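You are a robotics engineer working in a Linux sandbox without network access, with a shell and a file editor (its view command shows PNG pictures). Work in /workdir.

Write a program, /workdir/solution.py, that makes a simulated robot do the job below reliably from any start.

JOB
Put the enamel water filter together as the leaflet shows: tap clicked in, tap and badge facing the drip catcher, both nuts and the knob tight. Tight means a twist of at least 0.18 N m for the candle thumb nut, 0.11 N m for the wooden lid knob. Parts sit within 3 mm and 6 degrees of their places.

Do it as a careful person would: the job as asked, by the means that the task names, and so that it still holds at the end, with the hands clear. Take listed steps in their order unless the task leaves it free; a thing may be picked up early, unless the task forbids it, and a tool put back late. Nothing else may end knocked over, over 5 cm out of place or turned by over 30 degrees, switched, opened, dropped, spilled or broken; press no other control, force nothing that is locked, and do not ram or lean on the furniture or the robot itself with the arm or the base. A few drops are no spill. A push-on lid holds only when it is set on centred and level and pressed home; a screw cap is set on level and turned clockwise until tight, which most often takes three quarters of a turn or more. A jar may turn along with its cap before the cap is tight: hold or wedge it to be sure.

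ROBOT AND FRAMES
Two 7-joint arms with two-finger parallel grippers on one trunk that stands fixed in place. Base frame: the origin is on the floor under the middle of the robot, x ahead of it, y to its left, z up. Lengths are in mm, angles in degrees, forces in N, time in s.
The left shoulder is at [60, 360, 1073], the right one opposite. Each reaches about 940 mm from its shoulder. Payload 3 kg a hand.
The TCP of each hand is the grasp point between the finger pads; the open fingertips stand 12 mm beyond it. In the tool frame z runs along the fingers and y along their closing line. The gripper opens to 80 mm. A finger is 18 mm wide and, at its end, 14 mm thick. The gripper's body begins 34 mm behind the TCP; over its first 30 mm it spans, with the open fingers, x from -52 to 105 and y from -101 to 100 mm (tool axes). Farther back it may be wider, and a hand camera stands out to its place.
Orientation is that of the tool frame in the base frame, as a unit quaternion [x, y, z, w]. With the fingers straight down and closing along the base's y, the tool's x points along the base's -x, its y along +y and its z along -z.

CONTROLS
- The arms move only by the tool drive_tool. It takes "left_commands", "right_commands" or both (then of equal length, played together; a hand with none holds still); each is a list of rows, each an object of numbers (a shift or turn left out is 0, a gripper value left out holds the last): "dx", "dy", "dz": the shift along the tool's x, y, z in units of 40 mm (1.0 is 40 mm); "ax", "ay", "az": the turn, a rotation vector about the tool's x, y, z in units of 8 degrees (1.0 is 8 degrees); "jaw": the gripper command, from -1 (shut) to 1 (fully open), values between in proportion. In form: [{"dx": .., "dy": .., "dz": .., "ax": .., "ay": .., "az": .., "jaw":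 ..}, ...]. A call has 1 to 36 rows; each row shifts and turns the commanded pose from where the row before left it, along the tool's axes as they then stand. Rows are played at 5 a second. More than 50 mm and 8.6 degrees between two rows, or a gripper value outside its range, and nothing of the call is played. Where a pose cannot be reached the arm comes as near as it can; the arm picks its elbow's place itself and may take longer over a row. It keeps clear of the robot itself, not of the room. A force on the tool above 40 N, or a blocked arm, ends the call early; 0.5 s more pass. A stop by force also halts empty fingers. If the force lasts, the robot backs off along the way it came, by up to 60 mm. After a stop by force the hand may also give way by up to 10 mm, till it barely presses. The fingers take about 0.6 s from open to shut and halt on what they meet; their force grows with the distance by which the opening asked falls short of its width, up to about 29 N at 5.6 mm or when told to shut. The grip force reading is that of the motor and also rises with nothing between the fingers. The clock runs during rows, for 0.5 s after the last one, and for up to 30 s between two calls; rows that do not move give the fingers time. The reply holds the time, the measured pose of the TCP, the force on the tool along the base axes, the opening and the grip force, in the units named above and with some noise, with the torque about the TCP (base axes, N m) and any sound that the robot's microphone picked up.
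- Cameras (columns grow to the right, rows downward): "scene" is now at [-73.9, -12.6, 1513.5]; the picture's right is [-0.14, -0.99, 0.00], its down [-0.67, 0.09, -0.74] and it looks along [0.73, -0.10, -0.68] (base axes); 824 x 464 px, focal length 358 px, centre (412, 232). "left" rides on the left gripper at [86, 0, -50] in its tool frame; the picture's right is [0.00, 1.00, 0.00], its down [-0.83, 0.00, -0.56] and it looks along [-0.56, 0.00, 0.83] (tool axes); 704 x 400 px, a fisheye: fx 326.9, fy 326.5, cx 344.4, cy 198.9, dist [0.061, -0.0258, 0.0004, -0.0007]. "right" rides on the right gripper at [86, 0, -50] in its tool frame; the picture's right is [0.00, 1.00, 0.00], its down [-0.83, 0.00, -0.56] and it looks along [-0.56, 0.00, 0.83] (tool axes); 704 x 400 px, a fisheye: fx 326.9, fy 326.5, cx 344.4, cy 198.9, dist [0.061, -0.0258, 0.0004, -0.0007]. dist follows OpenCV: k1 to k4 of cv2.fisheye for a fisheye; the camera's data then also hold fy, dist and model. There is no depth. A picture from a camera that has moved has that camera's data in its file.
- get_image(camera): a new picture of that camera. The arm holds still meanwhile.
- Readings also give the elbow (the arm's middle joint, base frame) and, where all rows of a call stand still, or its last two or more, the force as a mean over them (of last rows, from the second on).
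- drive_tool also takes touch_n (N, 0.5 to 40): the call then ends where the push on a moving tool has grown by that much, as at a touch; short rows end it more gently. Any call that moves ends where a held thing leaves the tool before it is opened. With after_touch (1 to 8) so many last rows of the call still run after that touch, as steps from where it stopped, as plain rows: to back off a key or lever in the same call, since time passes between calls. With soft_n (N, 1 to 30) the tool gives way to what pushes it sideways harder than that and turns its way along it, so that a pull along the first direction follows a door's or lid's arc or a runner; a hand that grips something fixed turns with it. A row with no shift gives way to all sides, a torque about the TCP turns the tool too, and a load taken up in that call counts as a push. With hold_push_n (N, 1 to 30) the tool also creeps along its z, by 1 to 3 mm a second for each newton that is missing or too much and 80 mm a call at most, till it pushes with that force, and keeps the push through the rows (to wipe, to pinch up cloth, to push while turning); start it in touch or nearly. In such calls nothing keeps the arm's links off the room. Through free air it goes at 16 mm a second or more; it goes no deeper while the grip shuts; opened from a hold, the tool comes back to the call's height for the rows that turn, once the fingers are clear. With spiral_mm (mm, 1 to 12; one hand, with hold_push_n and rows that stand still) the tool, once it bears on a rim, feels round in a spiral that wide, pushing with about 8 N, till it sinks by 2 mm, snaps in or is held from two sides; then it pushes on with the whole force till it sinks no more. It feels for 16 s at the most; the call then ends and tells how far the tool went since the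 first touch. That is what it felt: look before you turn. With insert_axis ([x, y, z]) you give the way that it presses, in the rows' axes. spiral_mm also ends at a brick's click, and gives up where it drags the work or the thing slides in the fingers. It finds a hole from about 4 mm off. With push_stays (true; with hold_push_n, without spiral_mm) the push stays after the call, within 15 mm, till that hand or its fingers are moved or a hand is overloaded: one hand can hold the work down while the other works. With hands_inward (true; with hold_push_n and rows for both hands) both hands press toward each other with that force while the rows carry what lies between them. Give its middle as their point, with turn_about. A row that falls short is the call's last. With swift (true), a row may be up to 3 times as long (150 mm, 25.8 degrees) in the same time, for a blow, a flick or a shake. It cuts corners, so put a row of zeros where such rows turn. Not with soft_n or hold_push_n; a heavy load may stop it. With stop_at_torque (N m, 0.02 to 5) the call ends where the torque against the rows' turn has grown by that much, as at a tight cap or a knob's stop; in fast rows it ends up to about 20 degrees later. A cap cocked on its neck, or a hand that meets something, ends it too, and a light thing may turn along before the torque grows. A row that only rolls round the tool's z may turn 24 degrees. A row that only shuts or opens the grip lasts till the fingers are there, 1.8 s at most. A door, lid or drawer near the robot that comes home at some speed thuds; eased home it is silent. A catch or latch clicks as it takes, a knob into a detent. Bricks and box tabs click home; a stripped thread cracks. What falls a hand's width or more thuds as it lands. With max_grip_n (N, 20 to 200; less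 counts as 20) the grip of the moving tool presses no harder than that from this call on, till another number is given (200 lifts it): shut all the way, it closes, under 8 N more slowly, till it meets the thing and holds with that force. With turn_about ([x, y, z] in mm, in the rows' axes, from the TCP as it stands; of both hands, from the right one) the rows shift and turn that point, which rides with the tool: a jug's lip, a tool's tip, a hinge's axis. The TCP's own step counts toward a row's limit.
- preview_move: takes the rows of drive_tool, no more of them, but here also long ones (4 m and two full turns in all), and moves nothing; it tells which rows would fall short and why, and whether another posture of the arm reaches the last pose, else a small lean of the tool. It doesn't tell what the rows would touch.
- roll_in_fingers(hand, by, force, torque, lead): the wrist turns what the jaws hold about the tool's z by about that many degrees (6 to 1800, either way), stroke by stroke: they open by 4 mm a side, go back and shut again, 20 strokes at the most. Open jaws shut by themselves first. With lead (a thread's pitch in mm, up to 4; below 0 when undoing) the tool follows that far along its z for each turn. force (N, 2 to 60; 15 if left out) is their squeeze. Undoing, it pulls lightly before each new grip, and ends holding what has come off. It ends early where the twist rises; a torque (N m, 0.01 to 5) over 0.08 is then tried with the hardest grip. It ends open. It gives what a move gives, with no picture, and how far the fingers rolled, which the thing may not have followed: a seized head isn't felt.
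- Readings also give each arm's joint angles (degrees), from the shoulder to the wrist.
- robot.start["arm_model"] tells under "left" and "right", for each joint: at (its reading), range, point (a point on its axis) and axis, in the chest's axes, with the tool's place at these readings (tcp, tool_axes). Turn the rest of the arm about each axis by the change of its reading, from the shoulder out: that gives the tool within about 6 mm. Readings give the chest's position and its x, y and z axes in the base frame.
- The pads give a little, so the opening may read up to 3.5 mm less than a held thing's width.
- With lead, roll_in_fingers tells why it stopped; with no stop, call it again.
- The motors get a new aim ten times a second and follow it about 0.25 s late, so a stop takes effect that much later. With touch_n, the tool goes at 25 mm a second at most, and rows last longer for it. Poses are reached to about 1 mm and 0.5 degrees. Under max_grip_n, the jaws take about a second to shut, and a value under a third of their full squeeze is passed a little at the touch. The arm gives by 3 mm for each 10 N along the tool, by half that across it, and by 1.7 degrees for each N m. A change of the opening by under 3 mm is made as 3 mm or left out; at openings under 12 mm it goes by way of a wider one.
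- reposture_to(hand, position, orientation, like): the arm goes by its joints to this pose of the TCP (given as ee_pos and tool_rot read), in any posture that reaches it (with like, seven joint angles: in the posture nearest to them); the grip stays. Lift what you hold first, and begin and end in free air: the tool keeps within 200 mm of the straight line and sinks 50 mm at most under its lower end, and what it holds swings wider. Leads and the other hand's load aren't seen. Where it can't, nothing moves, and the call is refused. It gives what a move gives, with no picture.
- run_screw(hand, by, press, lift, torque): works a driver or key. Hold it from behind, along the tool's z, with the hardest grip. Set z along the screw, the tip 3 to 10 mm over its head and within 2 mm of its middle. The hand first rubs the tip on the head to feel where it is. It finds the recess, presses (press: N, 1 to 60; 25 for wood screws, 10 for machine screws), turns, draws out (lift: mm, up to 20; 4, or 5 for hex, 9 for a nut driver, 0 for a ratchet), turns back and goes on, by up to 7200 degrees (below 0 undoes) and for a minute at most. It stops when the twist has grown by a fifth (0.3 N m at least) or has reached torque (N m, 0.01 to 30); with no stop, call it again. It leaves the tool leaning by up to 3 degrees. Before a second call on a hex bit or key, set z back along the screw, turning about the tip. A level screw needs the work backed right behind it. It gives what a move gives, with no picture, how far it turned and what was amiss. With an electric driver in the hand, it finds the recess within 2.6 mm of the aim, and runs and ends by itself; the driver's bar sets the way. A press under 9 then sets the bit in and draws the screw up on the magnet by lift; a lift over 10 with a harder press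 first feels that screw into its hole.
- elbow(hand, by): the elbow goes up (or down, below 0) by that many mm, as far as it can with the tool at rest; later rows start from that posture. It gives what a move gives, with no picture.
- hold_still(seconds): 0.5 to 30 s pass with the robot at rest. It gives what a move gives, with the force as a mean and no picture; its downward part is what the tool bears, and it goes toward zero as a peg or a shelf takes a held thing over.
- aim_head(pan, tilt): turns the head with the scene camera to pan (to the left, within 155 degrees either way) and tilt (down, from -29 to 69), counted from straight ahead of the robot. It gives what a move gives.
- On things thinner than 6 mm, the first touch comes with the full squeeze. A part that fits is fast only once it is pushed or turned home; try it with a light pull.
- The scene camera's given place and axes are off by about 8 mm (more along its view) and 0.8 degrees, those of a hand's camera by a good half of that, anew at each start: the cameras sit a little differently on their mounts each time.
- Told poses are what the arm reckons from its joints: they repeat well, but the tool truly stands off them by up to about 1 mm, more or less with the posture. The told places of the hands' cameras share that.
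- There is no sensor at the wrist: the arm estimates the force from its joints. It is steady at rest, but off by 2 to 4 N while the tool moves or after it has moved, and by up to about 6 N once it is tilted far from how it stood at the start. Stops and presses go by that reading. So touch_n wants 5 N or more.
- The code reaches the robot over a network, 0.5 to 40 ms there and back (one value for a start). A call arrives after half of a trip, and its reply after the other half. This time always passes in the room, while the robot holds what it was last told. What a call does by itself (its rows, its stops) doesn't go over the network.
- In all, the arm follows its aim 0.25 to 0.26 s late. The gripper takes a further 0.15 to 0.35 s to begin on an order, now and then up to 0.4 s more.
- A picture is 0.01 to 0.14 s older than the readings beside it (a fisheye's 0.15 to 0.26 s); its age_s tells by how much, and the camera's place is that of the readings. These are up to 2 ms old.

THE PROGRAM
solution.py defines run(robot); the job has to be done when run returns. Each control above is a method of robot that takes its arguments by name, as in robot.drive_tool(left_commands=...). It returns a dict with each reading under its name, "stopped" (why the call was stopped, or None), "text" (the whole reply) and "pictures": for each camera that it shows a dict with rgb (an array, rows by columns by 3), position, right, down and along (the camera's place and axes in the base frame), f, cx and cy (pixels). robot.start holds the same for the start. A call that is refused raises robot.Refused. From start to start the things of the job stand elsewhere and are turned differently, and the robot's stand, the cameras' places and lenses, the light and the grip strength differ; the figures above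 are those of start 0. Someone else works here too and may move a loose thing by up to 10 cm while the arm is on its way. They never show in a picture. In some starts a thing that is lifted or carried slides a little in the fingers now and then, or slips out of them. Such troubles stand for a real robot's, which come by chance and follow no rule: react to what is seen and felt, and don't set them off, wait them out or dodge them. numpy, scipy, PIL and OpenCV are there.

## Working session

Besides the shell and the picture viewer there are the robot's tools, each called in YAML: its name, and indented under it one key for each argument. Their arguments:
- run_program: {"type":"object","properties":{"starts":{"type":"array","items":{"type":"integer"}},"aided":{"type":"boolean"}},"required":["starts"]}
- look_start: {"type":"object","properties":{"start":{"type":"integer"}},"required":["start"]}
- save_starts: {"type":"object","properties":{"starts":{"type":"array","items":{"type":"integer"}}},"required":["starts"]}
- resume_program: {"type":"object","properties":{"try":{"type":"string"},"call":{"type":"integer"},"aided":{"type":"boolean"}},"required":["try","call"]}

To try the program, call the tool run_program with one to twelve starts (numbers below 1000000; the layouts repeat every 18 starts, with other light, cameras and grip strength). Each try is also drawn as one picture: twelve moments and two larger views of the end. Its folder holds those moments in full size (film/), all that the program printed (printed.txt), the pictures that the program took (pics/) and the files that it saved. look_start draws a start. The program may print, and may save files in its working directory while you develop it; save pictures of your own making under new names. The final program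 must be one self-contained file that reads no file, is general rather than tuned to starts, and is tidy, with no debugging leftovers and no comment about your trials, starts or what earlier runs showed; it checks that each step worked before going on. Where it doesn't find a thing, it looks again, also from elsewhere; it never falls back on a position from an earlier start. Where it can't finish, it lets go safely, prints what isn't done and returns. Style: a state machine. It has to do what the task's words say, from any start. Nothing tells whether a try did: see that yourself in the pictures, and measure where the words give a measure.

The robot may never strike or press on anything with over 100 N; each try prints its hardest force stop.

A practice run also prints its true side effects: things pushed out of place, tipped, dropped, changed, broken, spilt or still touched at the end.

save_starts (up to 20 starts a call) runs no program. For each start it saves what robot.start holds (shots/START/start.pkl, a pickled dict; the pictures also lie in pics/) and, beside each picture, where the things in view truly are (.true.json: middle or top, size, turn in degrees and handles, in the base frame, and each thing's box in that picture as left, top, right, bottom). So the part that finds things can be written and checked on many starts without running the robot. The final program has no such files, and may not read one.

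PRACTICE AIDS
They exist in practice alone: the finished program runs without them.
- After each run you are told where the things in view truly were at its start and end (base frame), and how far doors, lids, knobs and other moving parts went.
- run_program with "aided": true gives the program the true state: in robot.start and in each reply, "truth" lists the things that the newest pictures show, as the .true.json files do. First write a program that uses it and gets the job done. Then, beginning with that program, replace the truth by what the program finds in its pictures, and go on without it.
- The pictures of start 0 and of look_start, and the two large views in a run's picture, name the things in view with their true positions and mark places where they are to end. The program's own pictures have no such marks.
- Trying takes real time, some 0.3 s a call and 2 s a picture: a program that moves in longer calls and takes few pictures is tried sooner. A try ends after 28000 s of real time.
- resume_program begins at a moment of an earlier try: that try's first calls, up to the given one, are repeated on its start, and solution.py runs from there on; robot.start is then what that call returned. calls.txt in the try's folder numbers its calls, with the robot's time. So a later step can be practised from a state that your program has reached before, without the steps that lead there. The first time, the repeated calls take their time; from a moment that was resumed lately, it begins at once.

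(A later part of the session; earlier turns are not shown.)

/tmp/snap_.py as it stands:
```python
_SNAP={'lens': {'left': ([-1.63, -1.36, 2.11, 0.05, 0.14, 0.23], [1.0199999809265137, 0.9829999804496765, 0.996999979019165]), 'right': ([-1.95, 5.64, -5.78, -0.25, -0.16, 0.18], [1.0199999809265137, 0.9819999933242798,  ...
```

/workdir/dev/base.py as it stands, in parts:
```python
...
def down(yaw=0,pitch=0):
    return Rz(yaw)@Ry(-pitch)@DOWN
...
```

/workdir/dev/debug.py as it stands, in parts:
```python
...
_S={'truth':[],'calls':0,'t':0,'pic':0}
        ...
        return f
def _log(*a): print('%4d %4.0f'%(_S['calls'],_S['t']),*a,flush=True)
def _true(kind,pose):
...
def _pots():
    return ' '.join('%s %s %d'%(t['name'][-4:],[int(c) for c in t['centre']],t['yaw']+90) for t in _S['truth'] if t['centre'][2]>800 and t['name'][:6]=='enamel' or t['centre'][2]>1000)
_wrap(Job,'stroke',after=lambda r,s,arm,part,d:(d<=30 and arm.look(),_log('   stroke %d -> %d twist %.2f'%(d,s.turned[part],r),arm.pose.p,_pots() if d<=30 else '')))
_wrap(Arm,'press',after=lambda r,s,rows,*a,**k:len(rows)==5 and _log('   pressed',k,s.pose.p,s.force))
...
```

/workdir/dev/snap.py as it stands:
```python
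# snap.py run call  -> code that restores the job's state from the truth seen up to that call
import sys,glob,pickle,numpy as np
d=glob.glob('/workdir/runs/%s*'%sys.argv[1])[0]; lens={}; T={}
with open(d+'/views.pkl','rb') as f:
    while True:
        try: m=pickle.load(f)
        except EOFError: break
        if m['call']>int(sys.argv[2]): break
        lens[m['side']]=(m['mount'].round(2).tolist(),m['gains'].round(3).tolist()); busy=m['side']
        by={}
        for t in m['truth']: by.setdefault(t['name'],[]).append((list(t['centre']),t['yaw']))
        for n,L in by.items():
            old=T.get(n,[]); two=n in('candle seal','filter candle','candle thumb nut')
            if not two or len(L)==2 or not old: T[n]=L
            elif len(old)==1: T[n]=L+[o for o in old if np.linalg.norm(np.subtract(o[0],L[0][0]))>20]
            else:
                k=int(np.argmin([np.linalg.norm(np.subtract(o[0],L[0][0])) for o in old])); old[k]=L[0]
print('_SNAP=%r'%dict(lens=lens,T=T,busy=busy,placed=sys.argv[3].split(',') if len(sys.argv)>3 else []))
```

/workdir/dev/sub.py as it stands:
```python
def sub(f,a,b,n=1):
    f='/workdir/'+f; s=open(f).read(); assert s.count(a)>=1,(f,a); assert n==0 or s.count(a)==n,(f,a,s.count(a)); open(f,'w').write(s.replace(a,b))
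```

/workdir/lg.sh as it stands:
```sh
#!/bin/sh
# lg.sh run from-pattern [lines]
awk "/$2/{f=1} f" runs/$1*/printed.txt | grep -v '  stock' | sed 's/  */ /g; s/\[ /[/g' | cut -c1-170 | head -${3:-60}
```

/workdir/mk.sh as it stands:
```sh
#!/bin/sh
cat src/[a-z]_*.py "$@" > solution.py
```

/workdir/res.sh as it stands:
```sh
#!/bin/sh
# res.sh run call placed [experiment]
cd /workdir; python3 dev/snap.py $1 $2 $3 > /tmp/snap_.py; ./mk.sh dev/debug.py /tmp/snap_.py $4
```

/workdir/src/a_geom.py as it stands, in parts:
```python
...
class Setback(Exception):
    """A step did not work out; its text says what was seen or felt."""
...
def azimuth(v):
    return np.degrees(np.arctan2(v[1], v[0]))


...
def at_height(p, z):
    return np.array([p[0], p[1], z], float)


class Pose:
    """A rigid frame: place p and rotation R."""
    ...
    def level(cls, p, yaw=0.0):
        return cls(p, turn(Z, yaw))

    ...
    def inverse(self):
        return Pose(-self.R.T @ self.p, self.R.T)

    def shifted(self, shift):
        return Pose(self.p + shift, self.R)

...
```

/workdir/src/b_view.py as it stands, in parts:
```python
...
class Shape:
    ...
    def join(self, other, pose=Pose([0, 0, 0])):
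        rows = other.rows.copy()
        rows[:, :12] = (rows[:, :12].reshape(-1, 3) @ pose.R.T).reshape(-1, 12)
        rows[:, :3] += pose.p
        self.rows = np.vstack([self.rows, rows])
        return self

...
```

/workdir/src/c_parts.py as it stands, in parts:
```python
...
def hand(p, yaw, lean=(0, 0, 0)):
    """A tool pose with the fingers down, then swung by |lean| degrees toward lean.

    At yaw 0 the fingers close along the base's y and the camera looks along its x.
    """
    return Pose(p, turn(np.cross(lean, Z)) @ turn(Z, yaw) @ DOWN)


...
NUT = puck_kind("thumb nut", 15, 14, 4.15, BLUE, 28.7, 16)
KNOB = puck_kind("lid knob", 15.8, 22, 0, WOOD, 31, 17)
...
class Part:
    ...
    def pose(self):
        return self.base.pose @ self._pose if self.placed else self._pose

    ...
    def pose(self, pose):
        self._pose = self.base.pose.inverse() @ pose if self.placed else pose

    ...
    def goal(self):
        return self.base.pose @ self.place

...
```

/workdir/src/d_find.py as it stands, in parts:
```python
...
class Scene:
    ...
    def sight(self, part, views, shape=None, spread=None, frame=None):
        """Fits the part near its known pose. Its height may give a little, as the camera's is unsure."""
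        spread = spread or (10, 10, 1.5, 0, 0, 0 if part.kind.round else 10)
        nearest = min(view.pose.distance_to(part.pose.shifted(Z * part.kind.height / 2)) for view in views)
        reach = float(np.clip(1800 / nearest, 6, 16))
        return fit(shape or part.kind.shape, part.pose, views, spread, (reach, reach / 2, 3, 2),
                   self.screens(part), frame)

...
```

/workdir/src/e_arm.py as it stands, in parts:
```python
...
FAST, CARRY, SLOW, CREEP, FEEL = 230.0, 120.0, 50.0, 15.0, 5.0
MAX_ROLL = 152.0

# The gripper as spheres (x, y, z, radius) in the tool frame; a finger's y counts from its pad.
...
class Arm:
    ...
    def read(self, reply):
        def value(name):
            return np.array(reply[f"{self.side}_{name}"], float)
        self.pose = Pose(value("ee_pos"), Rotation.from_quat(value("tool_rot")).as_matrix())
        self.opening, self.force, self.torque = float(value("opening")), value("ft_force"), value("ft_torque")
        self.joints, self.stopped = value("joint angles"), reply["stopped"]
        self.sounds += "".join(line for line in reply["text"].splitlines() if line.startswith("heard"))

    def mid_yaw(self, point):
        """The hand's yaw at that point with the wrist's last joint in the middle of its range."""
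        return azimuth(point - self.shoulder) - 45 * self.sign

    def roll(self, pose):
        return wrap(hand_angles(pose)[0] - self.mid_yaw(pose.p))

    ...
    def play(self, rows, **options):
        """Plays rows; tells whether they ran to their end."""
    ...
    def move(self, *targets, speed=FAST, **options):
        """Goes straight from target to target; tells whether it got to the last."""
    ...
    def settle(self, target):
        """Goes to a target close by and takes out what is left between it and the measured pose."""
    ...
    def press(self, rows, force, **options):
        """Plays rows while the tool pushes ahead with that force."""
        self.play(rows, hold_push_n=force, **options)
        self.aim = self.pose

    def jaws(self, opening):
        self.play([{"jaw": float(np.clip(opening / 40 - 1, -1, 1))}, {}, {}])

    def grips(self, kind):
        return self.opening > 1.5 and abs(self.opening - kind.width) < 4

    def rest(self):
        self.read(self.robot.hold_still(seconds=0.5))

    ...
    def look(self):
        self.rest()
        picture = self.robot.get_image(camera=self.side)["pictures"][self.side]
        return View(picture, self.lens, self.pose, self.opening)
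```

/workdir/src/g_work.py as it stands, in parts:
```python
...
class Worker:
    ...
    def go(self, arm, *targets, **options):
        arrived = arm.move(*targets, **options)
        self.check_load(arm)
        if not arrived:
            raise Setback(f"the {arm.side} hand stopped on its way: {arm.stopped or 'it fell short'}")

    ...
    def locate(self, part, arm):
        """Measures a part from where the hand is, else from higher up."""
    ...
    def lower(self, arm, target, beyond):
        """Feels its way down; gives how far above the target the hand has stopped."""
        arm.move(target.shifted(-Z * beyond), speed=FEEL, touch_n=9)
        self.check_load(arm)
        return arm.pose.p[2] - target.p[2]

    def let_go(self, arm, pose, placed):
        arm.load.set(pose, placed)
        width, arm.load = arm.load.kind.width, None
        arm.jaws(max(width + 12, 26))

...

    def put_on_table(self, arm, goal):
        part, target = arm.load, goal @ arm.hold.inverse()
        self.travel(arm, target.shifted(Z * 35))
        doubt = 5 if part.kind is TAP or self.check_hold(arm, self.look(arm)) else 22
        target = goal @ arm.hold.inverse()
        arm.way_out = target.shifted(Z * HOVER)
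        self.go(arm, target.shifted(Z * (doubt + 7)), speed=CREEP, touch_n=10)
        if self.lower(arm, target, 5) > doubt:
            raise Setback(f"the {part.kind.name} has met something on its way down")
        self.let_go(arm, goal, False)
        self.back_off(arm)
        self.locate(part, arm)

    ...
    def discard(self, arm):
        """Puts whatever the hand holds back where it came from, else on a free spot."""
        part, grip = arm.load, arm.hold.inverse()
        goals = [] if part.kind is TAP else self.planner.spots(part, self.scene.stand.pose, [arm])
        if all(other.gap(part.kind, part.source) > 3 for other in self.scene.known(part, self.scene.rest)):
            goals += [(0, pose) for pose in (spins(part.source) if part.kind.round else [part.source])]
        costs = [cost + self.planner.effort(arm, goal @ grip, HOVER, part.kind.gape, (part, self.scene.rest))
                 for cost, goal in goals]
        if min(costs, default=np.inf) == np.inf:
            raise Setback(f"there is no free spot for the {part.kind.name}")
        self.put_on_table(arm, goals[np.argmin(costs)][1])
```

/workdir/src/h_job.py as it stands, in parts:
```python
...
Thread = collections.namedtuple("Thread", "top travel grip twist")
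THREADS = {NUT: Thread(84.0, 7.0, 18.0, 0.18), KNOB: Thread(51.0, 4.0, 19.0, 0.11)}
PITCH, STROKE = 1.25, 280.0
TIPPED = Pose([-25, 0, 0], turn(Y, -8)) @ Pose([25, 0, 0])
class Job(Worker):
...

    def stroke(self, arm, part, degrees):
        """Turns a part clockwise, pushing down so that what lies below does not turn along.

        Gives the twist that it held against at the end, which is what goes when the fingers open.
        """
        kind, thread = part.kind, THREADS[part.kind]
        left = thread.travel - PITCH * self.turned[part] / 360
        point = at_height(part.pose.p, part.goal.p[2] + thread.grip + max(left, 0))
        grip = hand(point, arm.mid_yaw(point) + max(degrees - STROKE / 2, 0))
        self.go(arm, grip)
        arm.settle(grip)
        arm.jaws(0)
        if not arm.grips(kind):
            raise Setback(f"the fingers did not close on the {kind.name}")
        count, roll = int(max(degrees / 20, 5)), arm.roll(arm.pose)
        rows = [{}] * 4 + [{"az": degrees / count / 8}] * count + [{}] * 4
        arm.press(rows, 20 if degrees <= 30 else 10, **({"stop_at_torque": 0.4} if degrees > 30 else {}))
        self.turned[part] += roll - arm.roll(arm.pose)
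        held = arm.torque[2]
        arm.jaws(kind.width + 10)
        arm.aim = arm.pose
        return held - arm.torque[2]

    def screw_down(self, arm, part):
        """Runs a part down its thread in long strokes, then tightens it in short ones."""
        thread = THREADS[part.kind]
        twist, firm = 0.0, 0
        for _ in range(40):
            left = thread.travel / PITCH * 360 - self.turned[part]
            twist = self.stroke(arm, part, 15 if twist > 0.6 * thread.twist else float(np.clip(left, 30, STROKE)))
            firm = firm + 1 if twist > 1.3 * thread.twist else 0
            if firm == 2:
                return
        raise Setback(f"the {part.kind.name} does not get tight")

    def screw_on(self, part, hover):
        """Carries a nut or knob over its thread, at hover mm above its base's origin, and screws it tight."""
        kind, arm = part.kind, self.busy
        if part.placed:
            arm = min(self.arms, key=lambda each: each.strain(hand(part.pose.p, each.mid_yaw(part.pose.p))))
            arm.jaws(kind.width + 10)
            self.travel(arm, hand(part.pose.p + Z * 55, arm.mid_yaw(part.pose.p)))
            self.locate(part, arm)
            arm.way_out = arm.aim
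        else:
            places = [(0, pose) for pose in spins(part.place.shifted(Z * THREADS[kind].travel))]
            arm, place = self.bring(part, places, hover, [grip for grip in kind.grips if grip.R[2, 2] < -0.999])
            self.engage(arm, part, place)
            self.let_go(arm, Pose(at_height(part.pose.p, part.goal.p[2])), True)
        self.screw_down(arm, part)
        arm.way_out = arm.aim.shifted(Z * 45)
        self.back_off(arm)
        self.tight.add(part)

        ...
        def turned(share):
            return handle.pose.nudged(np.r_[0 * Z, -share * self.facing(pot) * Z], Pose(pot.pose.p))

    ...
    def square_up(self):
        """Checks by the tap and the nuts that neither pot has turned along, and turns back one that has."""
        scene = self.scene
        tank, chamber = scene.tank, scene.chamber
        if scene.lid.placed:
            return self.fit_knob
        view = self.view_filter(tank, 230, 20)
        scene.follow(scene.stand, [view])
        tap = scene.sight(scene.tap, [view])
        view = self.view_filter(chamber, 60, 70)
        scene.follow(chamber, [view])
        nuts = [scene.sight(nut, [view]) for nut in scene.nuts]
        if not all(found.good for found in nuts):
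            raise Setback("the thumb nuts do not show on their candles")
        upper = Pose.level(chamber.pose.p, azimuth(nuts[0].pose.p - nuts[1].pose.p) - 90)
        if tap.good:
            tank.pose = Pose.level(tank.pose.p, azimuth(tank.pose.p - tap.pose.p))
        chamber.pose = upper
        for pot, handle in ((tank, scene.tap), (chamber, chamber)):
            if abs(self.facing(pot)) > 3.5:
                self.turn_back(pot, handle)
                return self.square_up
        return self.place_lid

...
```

```bash
cd /workdir && sed -n '430,436p' runs/039*/calls.txt; head -3 runs/039*/calls.txt; wc -l runs/039*/calls.txt; cat > dev/x3.py <<'E'
def _p(arm,tag): _log('  ',tag,arm.pose.p,'roll %.1f'%arm.roll(arm.pose),'F',arm.force,'Mz %.2f'%arm.torque[2],'open',arm.opening)
def experiment(job):
    arm=job.arms[1]; P=8
    for k in range(12):
        p=np.array([710,4.7,1020.]); g=hand(p,arm.mid_yaw(p)); 
        arm.move(g); k in(0,1,7) and _p(arm,'moved'); arm.settle(g); k in(0,1,7) and _p(arm,'settled'); arm.jaws(0);  k in(0,1,7) and _p(arm,'shut')
        d=60 if k<2 else 15
        arm.press([{}]*4+[{'az':d/5/8}]*5+[{}]*4,P); m=arm.torque[2]; _p(arm,'pressed')
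        if k in(0,1,7): arm.rest(); _p(arm,'rest')
        arm.jaws(39); arm.aim=arm.pose; k in(0,1,7) and _p(arm,'open'); m-=arm.torque[2]; arm.look(); _log('twist %.2f'%m,_pots())
E
./res.sh 036 337 -c1 dev/x3.py
```

```text
430 776.6 s drive_tool
431 777.5 s drive_tool
432 779.0 s drive_tool
433 782.1 s drive_tool
434 784.3 s drive_tool
435 786.6 s drive_tool
436 787.5 s drive_tool
1 1.2 s drive_tool
2 2.5 s drive_tool
3 5.0 s drive_tool
936 runs/039_start3/calls.txt
```

resume_program:
  try: "039_start3"
  call: 434
  aided: true

```text
start 3: the program ran to its end; ended at 941 s after 124 calls; force stops 0; side effects: none; picture: runs/040_start3/film.png
truly, at the start (base frame, mm): oak filter stand middle [749.0, -21.0, 767.0], turned -86.0 degrees; drip catcher middle [644.0, 161.0, 741.0], turned -108.0 degrees; enamel tank middle [867.0, 218.0, 790.0], turned -79.0 degrees; enamel top chamber middle [886.0, -240.0, 790.0], turned -1.0 degrees; candle seal middle [680.0, -347.0, 735.0], turned 58.0 degrees; filter candle middle [733.0, -210.0, 766.0], turned -129.0 degrees; candle seal middle [753.0, -481.0, 735.0], turned 164.0 degrees; filter candle middle [592.0, -249.0, 766.0], turned 36.0 degrees; enamel lid middle [799.0, 433.0, 755.0], turned 178.0 degrees; push-in tap middle [682.0, 292.0, 772.0], turned -95.0 degrees; candle thumb nut middle [619.0, -171.0, 737.0], turned -117.0 degrees; candle thumb nut middle [626.0, -448.0, 737.0], turned 77.0 degrees; wooden lid knob middle [755.0, -311.0, 741.0], turned 12.0 degrees; tap rest middle [674.0, 293.0, 742.0], turned -95.0 degrees
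truly, at the end (base frame, mm): oak filter stand middle [667.0, -38.0, 767.0], turned -89.0 degrees; drip catcher middle [563.0, -39.0, 755.0], turned 91.0 degrees; enamel tank middle [708.0, -37.0, 856.0], turned -92.0 degrees; enamel top chamber middle [706.0, -37.0, 966.0], turned -96.0 degrees; filter candle middle [711.0, 3.0, 966.0], turned 4.0 degrees; filter candle middle [703.0, -76.0, 966.0], turned 31.0 degrees; enamel lid middle [799.0, 433.0, 755.0], turned 178.0 degrees; push-in tap middle [589.0, -32.0, 837.0], turned -92.0 degrees; candle thumb nut middle [710.0, 2.0, 1009.0], turned -118.0 degrees; candle thumb nut middle [626.0, -448.0, 737.0], turned 77.0 degrees; wooden lid knob middle [755.0, -311.0, 741.0], turned 12.0 degrees; tap rest middle [674.0, 293.0, 742.0], turned -95.0 degrees; bean packet middle [728.0, 740.0, 750.0], turned -6.0 degrees
 Mz 0.08 open 28.3
  20  814    open [ 709.5    4.8 1019.4] roll -59.6 F [-0.1 -0.2 -1.3] Mz 0.11 open 39.1
  22  814 twist -0.04 tank [710, -36, 856] 0 mber [710, -34, 966] 1  nut [709, 5, 1009] 30
  29  825    pressed [ 709.5    4.5 1019.7] roll -14.7 F [-0.9 -1.5  8.4] Mz 0.11 open 28.8
  32  828 twist 0.02 tank [710, -36, 856] 0 mber [710, -34, 966] 1  nut [709, 5, 1009] 15
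  39  838    pressed [ 709.8    4.8 1019.4] roll -14.8 F [-0.2 -0.3  7.8] Mz 0.19 open 28.1
  42  840 twist 0.07 tank [710, -36, 856] 0 mber [710, -34, 966] 1  nut [710, 5, 1009] 4
  49  850    pressed [ 709.9    5.2 1019.4] roll -14.4 F [-2.2 -0.8  7.7] Mz 0.29 open 29.0
  52  852 twist 0.14 tank [710, -36, 856] 0 mber [710, -34, 966] 1  nut [710, 5, 1009] -7
  59  862    pressed [ 710.7    5.1 1018.6] roll -14.8 F [-1.8 -1.   8. ] Mz 0.31 open 29.3
  62  865 twist 0.18 tank [710, -36, 856] 0 mber [710, -34, 966] 0  nut [710, 5, 1009] -14
  69  874    pressed [ 711.2    4.6 1019.7] roll -14.9 F [ 0.2 -1.9  8.4] Mz 0.45 open 28.8
  72  877 twist 0.30 tank [710, -36, 856] 0 mber [708, -35, 966] -4  nut [711, 4, 1009] -22
  73  879    moved [ 709.7    4.8 1014.6] roll -0.2 F [-0.7 -1.3 -1.1] Mz 0.20 open 38.9
  77  882    settled [ 710.7    4.4 1020.1] roll 0.2 F [-2.1 -0.1 -1.5] Mz 0.09 open 38.9
  78  884    shut [ 711.     4.3 1020.2] roll 0.2 F [-0.8 -0.2 -1.4] Mz 0.12 open 28.6
  79  887    pressed [ 711.1    3.9 1019.1] roll -14.2 F [ 1.2 -3.   7.9] Mz 0.55 open 28.6
  80  888    rest [ 711.1    3.9 1019.1] roll -14.3 F [ 1. -3.  8.] Mz 0.50 open 28.6
  81  890    open [ 711.2    3.8 1019.2] roll -14.4 F [-0.5 -0.9 -0.4] Mz 0.22 open 38.4
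  83  891 twist 0.33 tank [708, -36, 856] -2 mber [707, -36, 966] -5  nut [710, 3, 1009] -24
  90  900    pressed [ 711.4    3.6 1018.7] roll -14.1 F [ 2.9 -2.7  8.6] Mz 0.60 open 28.3
  93  904 twist 0.44 tank [708, -37, 856] -2 mber [706, -37, 966] -6  nut [710, 2, 1009] -27
 100  913    pressed [ 711.7    4.1 1018.5] roll -14.3 F [ 4.1 -1.3  9.5] Mz 0.53 open 28.3
 103  916 twist 0.34 tank [708, -37, 856] -2 mber [706, -37, 966] -6  nut [710, 2, 1009] -27
 110  926    pressed [ 712.     3.9 1018.6] roll -14.3 F [ 5.4 -1.   7.8] Mz 0.50 open 28.1
 113  928 twist 0.39 tank [708, -37, 856] -2 mber [706, -37, 966] -6  nut [711, 2, 1009] -28
 120  938    pressed [ 711.8    4.7 1018.3] roll -14.4 F [ 4.  -1.3  9.6] Mz 0.36 open 28.1
 123  941 twist 0.35 tank [708, -37, 856] -2 mber [706, -37, 966] -6  nut [710, 2, 1009] -28
 123  941 end; cpu 1 s
```

```bash
cd /workdir && ./lg.sh 040 '.' 14
```

```text
 1 788 moved [710.2 4.2 1014.5] roll 0.2 F [0.6 -0.9 2.6] Mz 0.09 open 38.4
 5 791 settled [709.5 5.1 1019.3] roll -0.0 F [1. -0.3 -1.1] Mz 0.12 open 38.4
 6 793 shut [709.6 5.1 1019.2] roll -0.0 F [1.4 -0.6 -1.3] Mz 0.11 open 29.3
 7 796 pressed [709.7 5. 1019. ] roll -59.5 F [-1.8 -1.7 8.5] Mz 0.01 open 29.3
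 8 797 rest [709.7 5. 1019. ] roll -59.5 F [-1.5 -1.4 8.5] Mz 0.04 open 29.3
 9 799 open [709.7 5. 1019. ] roll -59.5 F [-0.5 -0.1 0.5] Mz 0.04 open 39.1
 11 800 twist -0.03 tank [710, -36, 856] 0 mber [710, -34, 966] 1 nut [710, 5, 1009] 87
 12 802 moved [709.9 3.8 1014.9] roll -0.2 F [-0.1 0.1 -0.1] Mz 0.12 open 39.1
 16 806 settled [710.3 4.6 1019.9] roll 0.1 F [-0.9 -0.1 -0.3] Mz 0.16 open 39.1
 17 808 shut [709.4 4.6 1019.8] roll 0.1 F [-1. 0. 0.] Mz 0.11 open 28.3
 18 811 pressed [709.5 4.8 1019.4] roll -59.5 F [-2.5 -1.6 8.2] Mz 0.07 open 28.3
 19 812 rest [709.5 4.8 1019.4] roll -59.5 F [-2.9 -1.8 8.2] Mz 0.08 open 28.3
 20 814 open [709.5 4.8 1019.4] roll -59.6 F [-0.1 -0.2 -1.3] Mz 0.11 open 39.1
 22 814 twist -0.04 tank [710, -36, 856] 0 mber [710, -34, 966] 1 nut [709, 5, 1009] 30
```

```bash
cd /workdir/dev && cat > /tmp/e.py <<'E'
import sys; sys.path.insert(0,'/workdir/dev')
from sub import sub
sub('src/e_arm.py','''        """Plays rows while the tool pushes ahead with that force."""
        self.play(rows, hold_push_n=force, **options)
        self.aim = self.pose
''','''        """Plays rows while the tool pushes with that force, for which its aim stays ahead of it."""
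        if self.play(rows, hold_push_n=force, **options):
            self.aim = self.pose @ Pose(Z * GIVE * force)
''')
sub('src/e_arm.py','MAX_ROLL = 152.0','MAX_ROLL = 152.0\nGIVE = 0.6')
sub('src/h_job.py','''        arm.press(rows, 20 if degrees <= 30 else 10, **({"stop_at_torque": 0.4} if degrees > 30 else {}))
        self.turned[part] += roll - arm.roll(arm.pose)
        held = arm.torque[2]
        arm.jaws(kind.width + 10)
        arm.aim = arm.pose
        return held - arm.torque[2]
''','''        if degrees > 30:
            arm.press(rows, 6, stop_at_torque=0.4)
        else:
            arm.press(rows, 14)
        self.turned[part] += roll - arm.roll(arm.pose)
        held = arm.torque[2]
        arm.jaws(kind.width + 10)
        twist = held - arm.torque[2]
        arm.move(arm.pose)
        return twist
''')
sub('src/h_job.py','''        twist, firm = 0.0, 0
        for _ in range(40):
            left = thread.travel / PITCH * 360 - self.turned[part]
            twist = self.stroke(arm, part, 15 if twist > 0.6 * thread.twist else float(np.clip(left, 30, STROKE)))
            firm = firm + 1 if twist > 1.3 * thread.twist else 0
            if firm == 2:
                return
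''','''        twist = 0.0
        for _ in range(40):
            left = thread.travel / PITCH * 360 - self.turned[part]
            last, twist = twist, self.stroke(arm, part, 14 if twist > 0.08 else float(np.clip(left, 30, STROKE)))
            if min(last, twist) > thread.twist + 0.045 or (last > 0.08 and twist > thread.twist + 0.11):
                return
''')
sub('src/h_job.py','''            self.let_go(arm, Pose(at_height(part.pose.p, part.goal.p[2])), True)
''','''            self.let_go(arm, Pose(at_height(part.pose.p, part.goal.p[2])), True)
            arm.move(arm.pose)
''')
sub('dev/debug.py',"""'%(d,s.turned[part],r),arm.pose.p,""","""'%(d,s.turned[part],r),arm.pose.p[2],""")
sub('dev/debug.py',"""    return ' '.join('%s %s %d'%(t['name'][-4:],[int(c) for c in t['centre']],t['yaw']+90) for t in _S['truth'] if t['centre'][2]>800 and t['name'][:6]=='enamel' or t['centre'][2]>1000)""","""    return ' '.join('%s %d'%(t['name'][-4:],t['yaw']+90) for t in _S['truth'] if t['centre'][2]>800 and t['name'][:6]=='enamel' or t['centre'][2]>1000)""")
E
python3 /tmp/e.py; cd ..; ./res.sh 036 337 -c1; python3 -c "import solution"
```

```text
(no output)
```

resume_program:
  try: "036_start3"
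  call: 337
  aided: true

```text
start 3: the program ran to its end; ended at 1652 s after 676 calls; force stops 0; side effects: none; picture: runs/041_start3/film.png
truly, at the start (base frame, mm): oak filter stand middle [749.0, -21.0, 767.0], turned -86.0 degrees; drip catcher middle [644.0, 161.0, 741.0], turned -108.0 degrees; enamel tank middle [867.0, 218.0, 790.0], turned -79.0 degrees; enamel top chamber middle [886.0, -240.0, 790.0], turned -1.0 degrees; candle seal middle [680.0, -347.0, 735.0], turned 58.0 degrees; filter candle middle [733.0, -210.0, 766.0], turned -129.0 degrees; candle seal middle [753.0, -481.0, 735.0], turned 164.0 degrees; filter candle middle [592.0, -249.0, 766.0], turned 36.0 degrees; enamel lid middle [799.0, 433.0, 755.0], turned 178.0 degrees; push-in tap middle [682.0, 292.0, 772.0], turned -95.0 degrees; candle thumb nut middle [619.0, -171.0, 737.0], turned -117.0 degrees; candle thumb nut middle [626.0, -448.0, 737.0], turned 77.0 degrees; wooden lid knob middle [755.0, -311.0, 741.0], turned 12.0 degrees; tap rest middle [674.0, 293.0, 742.0], turned -95.0 degrees
truly, at the end (base frame, mm): oak filter stand middle [667.0, -38.0, 767.0], turned -89.0 degrees; drip catcher middle [563.0, -39.0, 755.0], turned 91.0 degrees; enamel tank middle [710.0, -36.0, 856.0], turned -90.0 degrees; enamel top chamber middle [711.0, -34.0, 966.0], turned -91.0 degrees; enamel lid middle [711.0, -33.0, 1044.0], turned 161.0 degrees; push-in tap middle [592.0, -35.0, 837.0], turned -90.0 degrees; wooden lid knob middle [711.0, -33.0, 1070.0], turned -170.0 degrees; tap rest middle [674.0, 293.0, 742.0], turned -95.0 degrees; bean packet middle [728.0, 740.0, 750.0], turned -6.0 degrees
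truly, parts that move: yellow mailer right inner wall turns from 90 (shut) to 0 (open) degrees: 0 at the start, 0 to 0 on the way, 0 at the end
 1410    facing -1.1 -1.4 tank 0 mber 0  nut -20  nut -62
 529 1410 == place_lid
 532 1412     see top chamber 95/102 [710.7 -34.9 907.5]  err [-0.3 -0.9  1.5] yaw -0.2
 532 1412   plan lid 2.0 left [798. 433. 770.] yaw -92 lean 10 -> [ 711.  -35. 1059.] yaw -45 lean 10
 537 1421     see lid 60/61 [798.2 432.8 729.9]  err [ 0.2 -0.2  0.4]
 541 1428     see lid 25/42 [798.2 432.8 730. ]  err [ 0.2 -0.2  0.5]
 547 1441     hold lid True 34/42 [-0.2  0.2  0.4] [0.2 0.  0.1] err [ 0.5 -0.4  0.4]
 547 1441     see top chamber 0/4 [710.7 -34.9 906. ]  err [-0.3 -0.9  0. ] yaw -0.2
 553 1446     hold lid True 36/45 [-0.3  0.1  0.2] [ 0.2 -0.1  0.1] err [ 0.  -0.6  0.6]
 553 1446     see top chamber 0/5 [710.7 -34.9 906. ]  err [-0.3 -0.9  0. ] yaw -0.2
 558 1455    lowered to 0.2 above [ 709.9  -34.  1059.4] F [-1.9  1.4  4.7] open 23.5
 563 1463     see top chamber 27/91 [707.2 -34.2 911.4]  err [-3.8 -0.2  5.4] yaw -0.2
 563 1463     see lid 54/59 [ 710.3  -33.9 1019. ] tilt 0.1 err [0.3 0.1 0.5]
 563 1463    confirm lid True
 563 1463 == fit_knob
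 563 1463   plan lid knob 2.2 right [ 755. -313.  747.] yaw 102 lean 0 -> [ 710.  -34. 1080.] yaw -15 lean 0
 568 1472     see lid knob 48/48 [ 755.5 -312.3  730.4]  err [ 0.5 -1.3  0.4]
 572 1479     see lid knob 47/48 [ 755.3 -312.4  730.4]  err [ 0.3 -1.4  0.4]
 582 1496     hold lid knob True 35/35 [-0.1 -0.  -0.9] [ 0.5 -0.3  0. ] err [-1.1 -0.1  1. ] tilt 1
 582 1496     see lid 43/43 [ 710.4  -34.5 1019.5]  err [ 0.4 -0.5  1. ]
 588 1500     hold lid knob True 35/35 [-0.1 -0.1 -1. ] [ 0.5 -0.3  0. ] err [-1.4  0.   1.2] tilt 1
 588 1500     see lid 45/45 [ 710.6  -34.7 1019.4]  err [ 0.6 -0.7  0.9]
 593 1508    lowered to 6.2 above [ 710.5  -34.2 1085.6] F [ 0.2 -1.1  0.7] open 31.4
 594 1509    pressed {} [ 711.4  -34.3 1080. ] [ 0.5 -1.  -1.6]
 596 1510     hold lid knob True 35/35 [ 0.1  0.  -1. ] [ 0.5 -0.3  0. ] err [-1.8 -0.3  1. ]
 606 1532    stroke 280 -> 279 twist -0.04 1080.4 
 614 1552    stroke 280 -> 559 twist -0.02 1078.8 
 621 1571    stroke 280 -> 839 twist -0.03 1078.0 
 631 1592    stroke 280 -> 1086 twist 0.03 1078.1 
 640 1605    stroke 65 -> 1118 twist -0.04 1078.5 
 649 1617    stroke 33 -> 1138 twist -0.02 1077.8 
 660 1630    stroke 30 -> 1168 twist 0.24 1075.6 tank 0 mber -1  lid 260  nut -20  nut -62 knob -72
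 670 1643    stroke 14 -> 1181 twist 0.27 1077.6 tank 0 mber -1  lid 251  nut -20  nut -63 knob -80
 671 1645 == inspect
The water filter is put together.
 675 1652 end; cpu 8 s
```

```bash
cd /workdir && ./lg.sh 041 '.' 120 | grep -v ' see \| hold '
```

```text
 0 0 == place_stand
 0 0 == place_catcher
 0 0 == place_tank
 0 0 == fit_tap
 0 0 == place_chamber
 0 0 == place_seals
 0 0 == place_candles
 0 0 == fit_nuts
 0 0 plan thumb nut 4.2 right [619. -171. 746.] yaw 78 lean 0 -> [709. 5. 1025.] yaw 106 lean 0
 23 620 lowered to 0.8 above [709.4 3.8 1025.3] F [0.7 -0.6 4.6] open 29.3
 24 622 pressed {} [709.4 3.8 1025.2] [0. -0.8 7.6]
 37 643 stroke 280 -> 280 twist -0.01 1025.1 
 47 666 stroke 280 -> 560 twist -0.02 1023.7 
 57 689 stroke 280 -> 840 twist -0.02 1023.1 
 66 710 stroke 280 -> 1120 twist -0.02 1022.3 
 76 733 stroke 280 -> 1400 twist 0.01 1022.0 
 86 755 stroke 280 -> 1680 twist -0.04 1021.0 
 95 778 stroke 280 -> 1960 twist -0.03 1020.0 
 103 792 stroke 55 -> 2015 twist -0.04 1018.6 
 114 807 stroke 30 -> 2045 twist -0.01 1018.9 tank 0 mber 0 nut 117
 125 821 stroke 30 -> 2075 twist -0.01 1018.4 tank 0 mber 0 nut 88
 136 835 stroke 30 -> 2105 twist 0.01 1019.0 tank 0 mber 0 nut 61
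 147 849 stroke 30 -> 2135 twist 0.02 1018.8 tank 0 mber 0 nut 29
 158 863 stroke 30 -> 2165 twist 0.15 1019.9 tank 0 mber 0 nut -1
 169 877 stroke 14 -> 2179 twist 0.13 1019.5 tank 0 mber 0 nut -9
 180 890 stroke 14 -> 2192 twist 0.17 1016.8 tank 0 mber 0 nut -13
 189 902 stroke 14 -> 2206 twist 0.20 1016.4 tank 0 mber 0 nut -16
 200 915 stroke 14 -> 2219 twist 0.25 1016.9 tank 0 mber 0 nut -18
 210 928 stroke 14 -> 2233 twist 0.19 1015.9 tank 0 mber 0 nut -19
 221 941 stroke 14 -> 2246 twist 0.27 1017.1 tank 0 mber 0 nut -19
 232 954 stroke 14 -> 2260 twist 0.19 1015.5 tank 0 mber 0 nut -20
 243 968 stroke 14 -> 2274 twist 0.34 1017.0 tank -1 mber 0 nut -20
 244 969 plan thumb nut 2.1 right [626. -448. 746.] yaw -73 lean 0 -> [711. -73. 1025.] yaw 76 lean 0
 273 1016 lowered to 0.6 above [709.3 -73.9 1025.4] F [0.4 0.4 -1. ] open 28.6
 274 1017 pressed {} [709.8 -73.9 1025.4] [-5.1 -1.4 7.6]
 287 1039 stroke 280 -> 279 twist 0.02 1024.5 
 296 1060 stroke 280 -> 559 twist -0.01 1023.6 
 304 1081 stroke 280 -> 839 twist 0.01 1023.0 
 313 1102 stroke 280 -> 1119 twist 0.02 1023.4 
 321 1122 stroke 280 -> 1399 twist 0.03 1021.2 
 331 1145 stroke 280 -> 1679 twist -0.02 1021.6 
 341 1169 stroke 280 -> 1959 twist -0.01 1018.9 
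 349 1184 stroke 56 -> 2015 twist -0.02 1018.9 
 359 1198 stroke 30 -> 2045 twist 0.00 1018.6 tank 0 mber 0 nut -19 nut 74
 370 1212 stroke 30 -> 2075 twist 0.01 1018.6 tank 0 mber 0 nut -19 nut 45
 381 1225 stroke 30 -> 2105 twist 0.02 1017.2 tank 0 mber 0 nut -19 nut 20
 392 1239 stroke 30 -> 2135 twist 0.07 1018.2 tank 0 mber 0 nut -19 nut -12
 403 1252 stroke 30 -> 2165 twist 0.10 1018.8 tank 0 mber 0 nut -19 nut -43
 414 1266 stroke 14 -> 2178 twist 0.16 1017.6 tank 0 mber 0 nut -19 nut -52
 425 1280 stroke 14 -> 2192 twist 0.20 1017.8 tank 0 mber 0 nut -19 nut -57
 436 1293 stroke 14 -> 2206 twist 0.24 1017.9 tank 0 mber 0 nut -20 nut -62
 447 1306 stroke 14 -> 2219 twist 0.27 1017.1 tank 0 mber 0 nut -20 nut -62
 448 1308 == square_up
square_up: the thumb nuts do not show on their candles
 454 1316 == recover
 454 1316 == take_stock
 476 1344 == place_stand
 476 1344 == place_catcher
 476 1344 == place_tank
 476 1344 == fit_tap
 476 1344 == place_chamber
 476 1344 == place_seals
 476 1344 == place_candles
 476 1344 == fit_nuts
 476 1344 == square_up
 482 1350 facing -1.1 -1.2 tank 0 mber 0 nut -20 nut -62
 482 1350 == place_lid
 485 1352 plan lid 2.0 left [799. 433. 770.] yaw -92 lean 10 -> [711. -35. 1059.] yaw -45 lean 10
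 500 1375 STOP stopped in row 5 (left hand): the held thing left the tool; the commanded pose is now the measured one
place_lid: the lid is no longer in the fingers
 500 1375 == recover
 502 1378 == take_stock
 523 1403 == place_stand
 523 1403 == place_catcher
 523 1403 == place_tank
 523 1403 == fit_tap
 523 1403 == place_chamber
 523 1403 == place_seals
 523 1403 == place_candles
 523 1403 == fit_nuts
 523 1403 == square_up
 529 1410 facing -1.1 -1.4 tank 0 mber 0 nut -20 nut -62
 529 1410 == place_lid
 532 1412 plan lid 2.0 left [798. 433. 770.] yaw -92 lean 10 -> [711. -35. 1059.] yaw -45 lean 10
```

```bash
cd /workdir/dev && cat > /tmp/e.py <<'E'
import sys; sys.path.insert(0,'/workdir/dev')
from sub import sub
sub('src/e_arm.py','''        if self.play(rows, hold_push_n=force, **options):
            self.aim = self.pose @ Pose(Z * GIVE * force)
''','''        through = self.play(rows, hold_push_n=force, **options)
        if through:
            self.aim = self.pose @ Pose(Z * GIVE * force)
        return through
''')
s=open('/workdir/src/h_job.py').read()
a=s.index('    def stroke(self'); b=s.index('    def screw_on(self')
new='''    def stroke(self, arm, part, degrees, push):
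        """Turns a part clockwise, pushing down so that what lies below does not turn along.

        Gives the twist that it held against at the end, which is what goes when the fingers open.
        """
        kind, thread = part.kind, THREADS[part.kind]
        rise = max(thread.travel - PITCH * self.turned[part] / 360, 0)
        point = at_height(part.pose.p, part.goal.p[2] + rise + thread.grip)
        grip = hand(point, arm.mid_yaw(point) + max(degrees - STROKE / 2, 0))
        self.go(arm, grip)
        arm.settle(grip)
        arm.jaws(0)
        if not arm.grips(kind):
            raise Setback(f"the fingers did not close on the {kind.name}")
        count, roll = int(max(degrees / 20, 5)), arm.roll(arm.pose)
        rows = [{}] * 4 + [{"az": degrees / count / 8}] * count + [{}] * 4
        through = arm.press(rows, push, **({"stop_at_torque": 0.4} if degrees > 30 else {}))
        self.turned[part] += roll - arm.roll(arm.pose)
        held = arm.torque[2]
        arm.jaws(kind.width + 10)
        twist = held - arm.torque[2]
        arm.move(arm.pose)
        return twist if through else SEATED

    def screw_down(self, arm, part):
        """Runs a part down its thread in long strokes, then tightens it in short ones.

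        The push eases as these go on, which leaves the fingers more friction for the twist.
        """
        thread, twist, short = THREADS[part.kind], 0.0, 0
        for _ in range(40):
            last, free = twist, (thread.travel - 0.3) / PITCH * 360 - self.turned[part]
            if last >= SEATED:
                twist, short = self.stroke(arm, part, 18, float(np.clip(17 - 2 * short, 6, 12))), short + 1
                if min(last, twist) > thread.twist + 0.04 or twist > thread.twist + 0.11:
                    return
            elif free > 30:
                twist = self.stroke(arm, part, min(free, STROKE), 6)
            else:
                twist = self.stroke(arm, part, 30, 12)
        raise Setback(f"the {part.kind.name} does not get tight")

'''
s=s[:a]+new+s[b:]
open('/workdir/src/h_job.py','w').write(s)
sub('src/h_job.py','{NUT: Thread(84.0, 7.0, 18.0, 0.18), KNOB: Thread(51.0, 4.0, 19.0, 0.11)}\nPITCH, STROKE = 1.25, 280.0','{NUT: Thread(84.0, 7.4, 18.5, 0.18), KNOB: Thread(51.0, 3.7, 19.0, 0.11)}\nPITCH, STROKE, SEATED = 1.25, 280.0, 0.08')
sub('src/h_job.py','self.locate(part, arm)\n            arm.way_out = arm.aim','self.locate(part.base, arm)\n            arm.way_out = arm.aim')
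sub('src/h_job.py','''        nuts = [scene.sight(nut, [view]) for nut in scene.nuts]
        if not all(found.good for found in nuts):
            raise Setback("the thumb nuts do not show on their candles")
        upper = Pose.level(chamber.pose.p, azimuth(nuts[0].pose.p - nuts[1].pose.p) - 90)
''','''        left, right = (scene.sight(candle, [view]) for candle in scene.candles)
        if min(left.support, right.support) < 0.45:
            raise Setback("the filter candles do not show in the top chamber")
        upper = Pose.level(chamber.pose.p, azimuth(left.pose.p - right.pose.p) - 90)
''')
sub('src/h_job.py','by the tap and the nuts','by the tap and the candles')
sub('dev/debug.py',"lambda r,s,arm,part,d:(d<=30 and arm.look(),","lambda r,s,arm,part,d,P:(d<=18 and arm.look(),")
sub('dev/debug.py',"_pots() if d<=30","_pots() if d<=18")
sub('dev/debug.py',"def _log(*a): print('%4d %4.0f'%(_S['calls'],_S['t']),*a,flush=True)","""import builtins as _bi
def _log(*a):
    with open('log.txt','a') as f: _bi.print('%4d %4.0f'%(_S['calls'],_S['t']),*a,file=f)
def print(*a): _log('!!',*a); _bi.print(_S['calls'],' '.join(map(str,a))[:110])""")
sub('src/g_work.py','''    def put_on_table(self, arm, goal):
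        part, target = arm.load, goal @ arm.hold.inverse()''','''    def put_on_table(self, arm, goal, anyhow=False):
        """Sets the load down at a goal; with anyhow, also where it meets something on the way down."""
        part, target = arm.load, goal @ arm.hold.inverse()''')
sub('src/g_work.py','''        self.go(arm, target.shifted(Z * (doubt + 7)), speed=CREEP, touch_n=10)
        if self.lower(arm, target, 5) > doubt:
''','''        free = arm.move(target.shifted(Z * (doubt + 7)), speed=CREEP, touch_n=10)
        if not (free and self.lower(arm, target, 5) < doubt or anyhow):
''')
sub('src/g_work.py','self.put_on_table(arm, goals[np.argmin(costs)][1])','self.put_on_table(arm, goals[np.argmin(costs)][1], True)')
E
python3 /tmp/e.py; cd ..; cat > lg.sh <<'E'
#!/bin/sh
# lg.sh run_start from-pattern [lines]
awk "/$2/{f=1} f" runs/$1*/log.txt | grep -v '  stock' | sed 's/  */ /g; s/\[ /[/g' | cut -c1-170 | head -${3:-60}
E
./mk.sh dev/debug.py; python3 -c "import solution"
```

```text
(no output)
```

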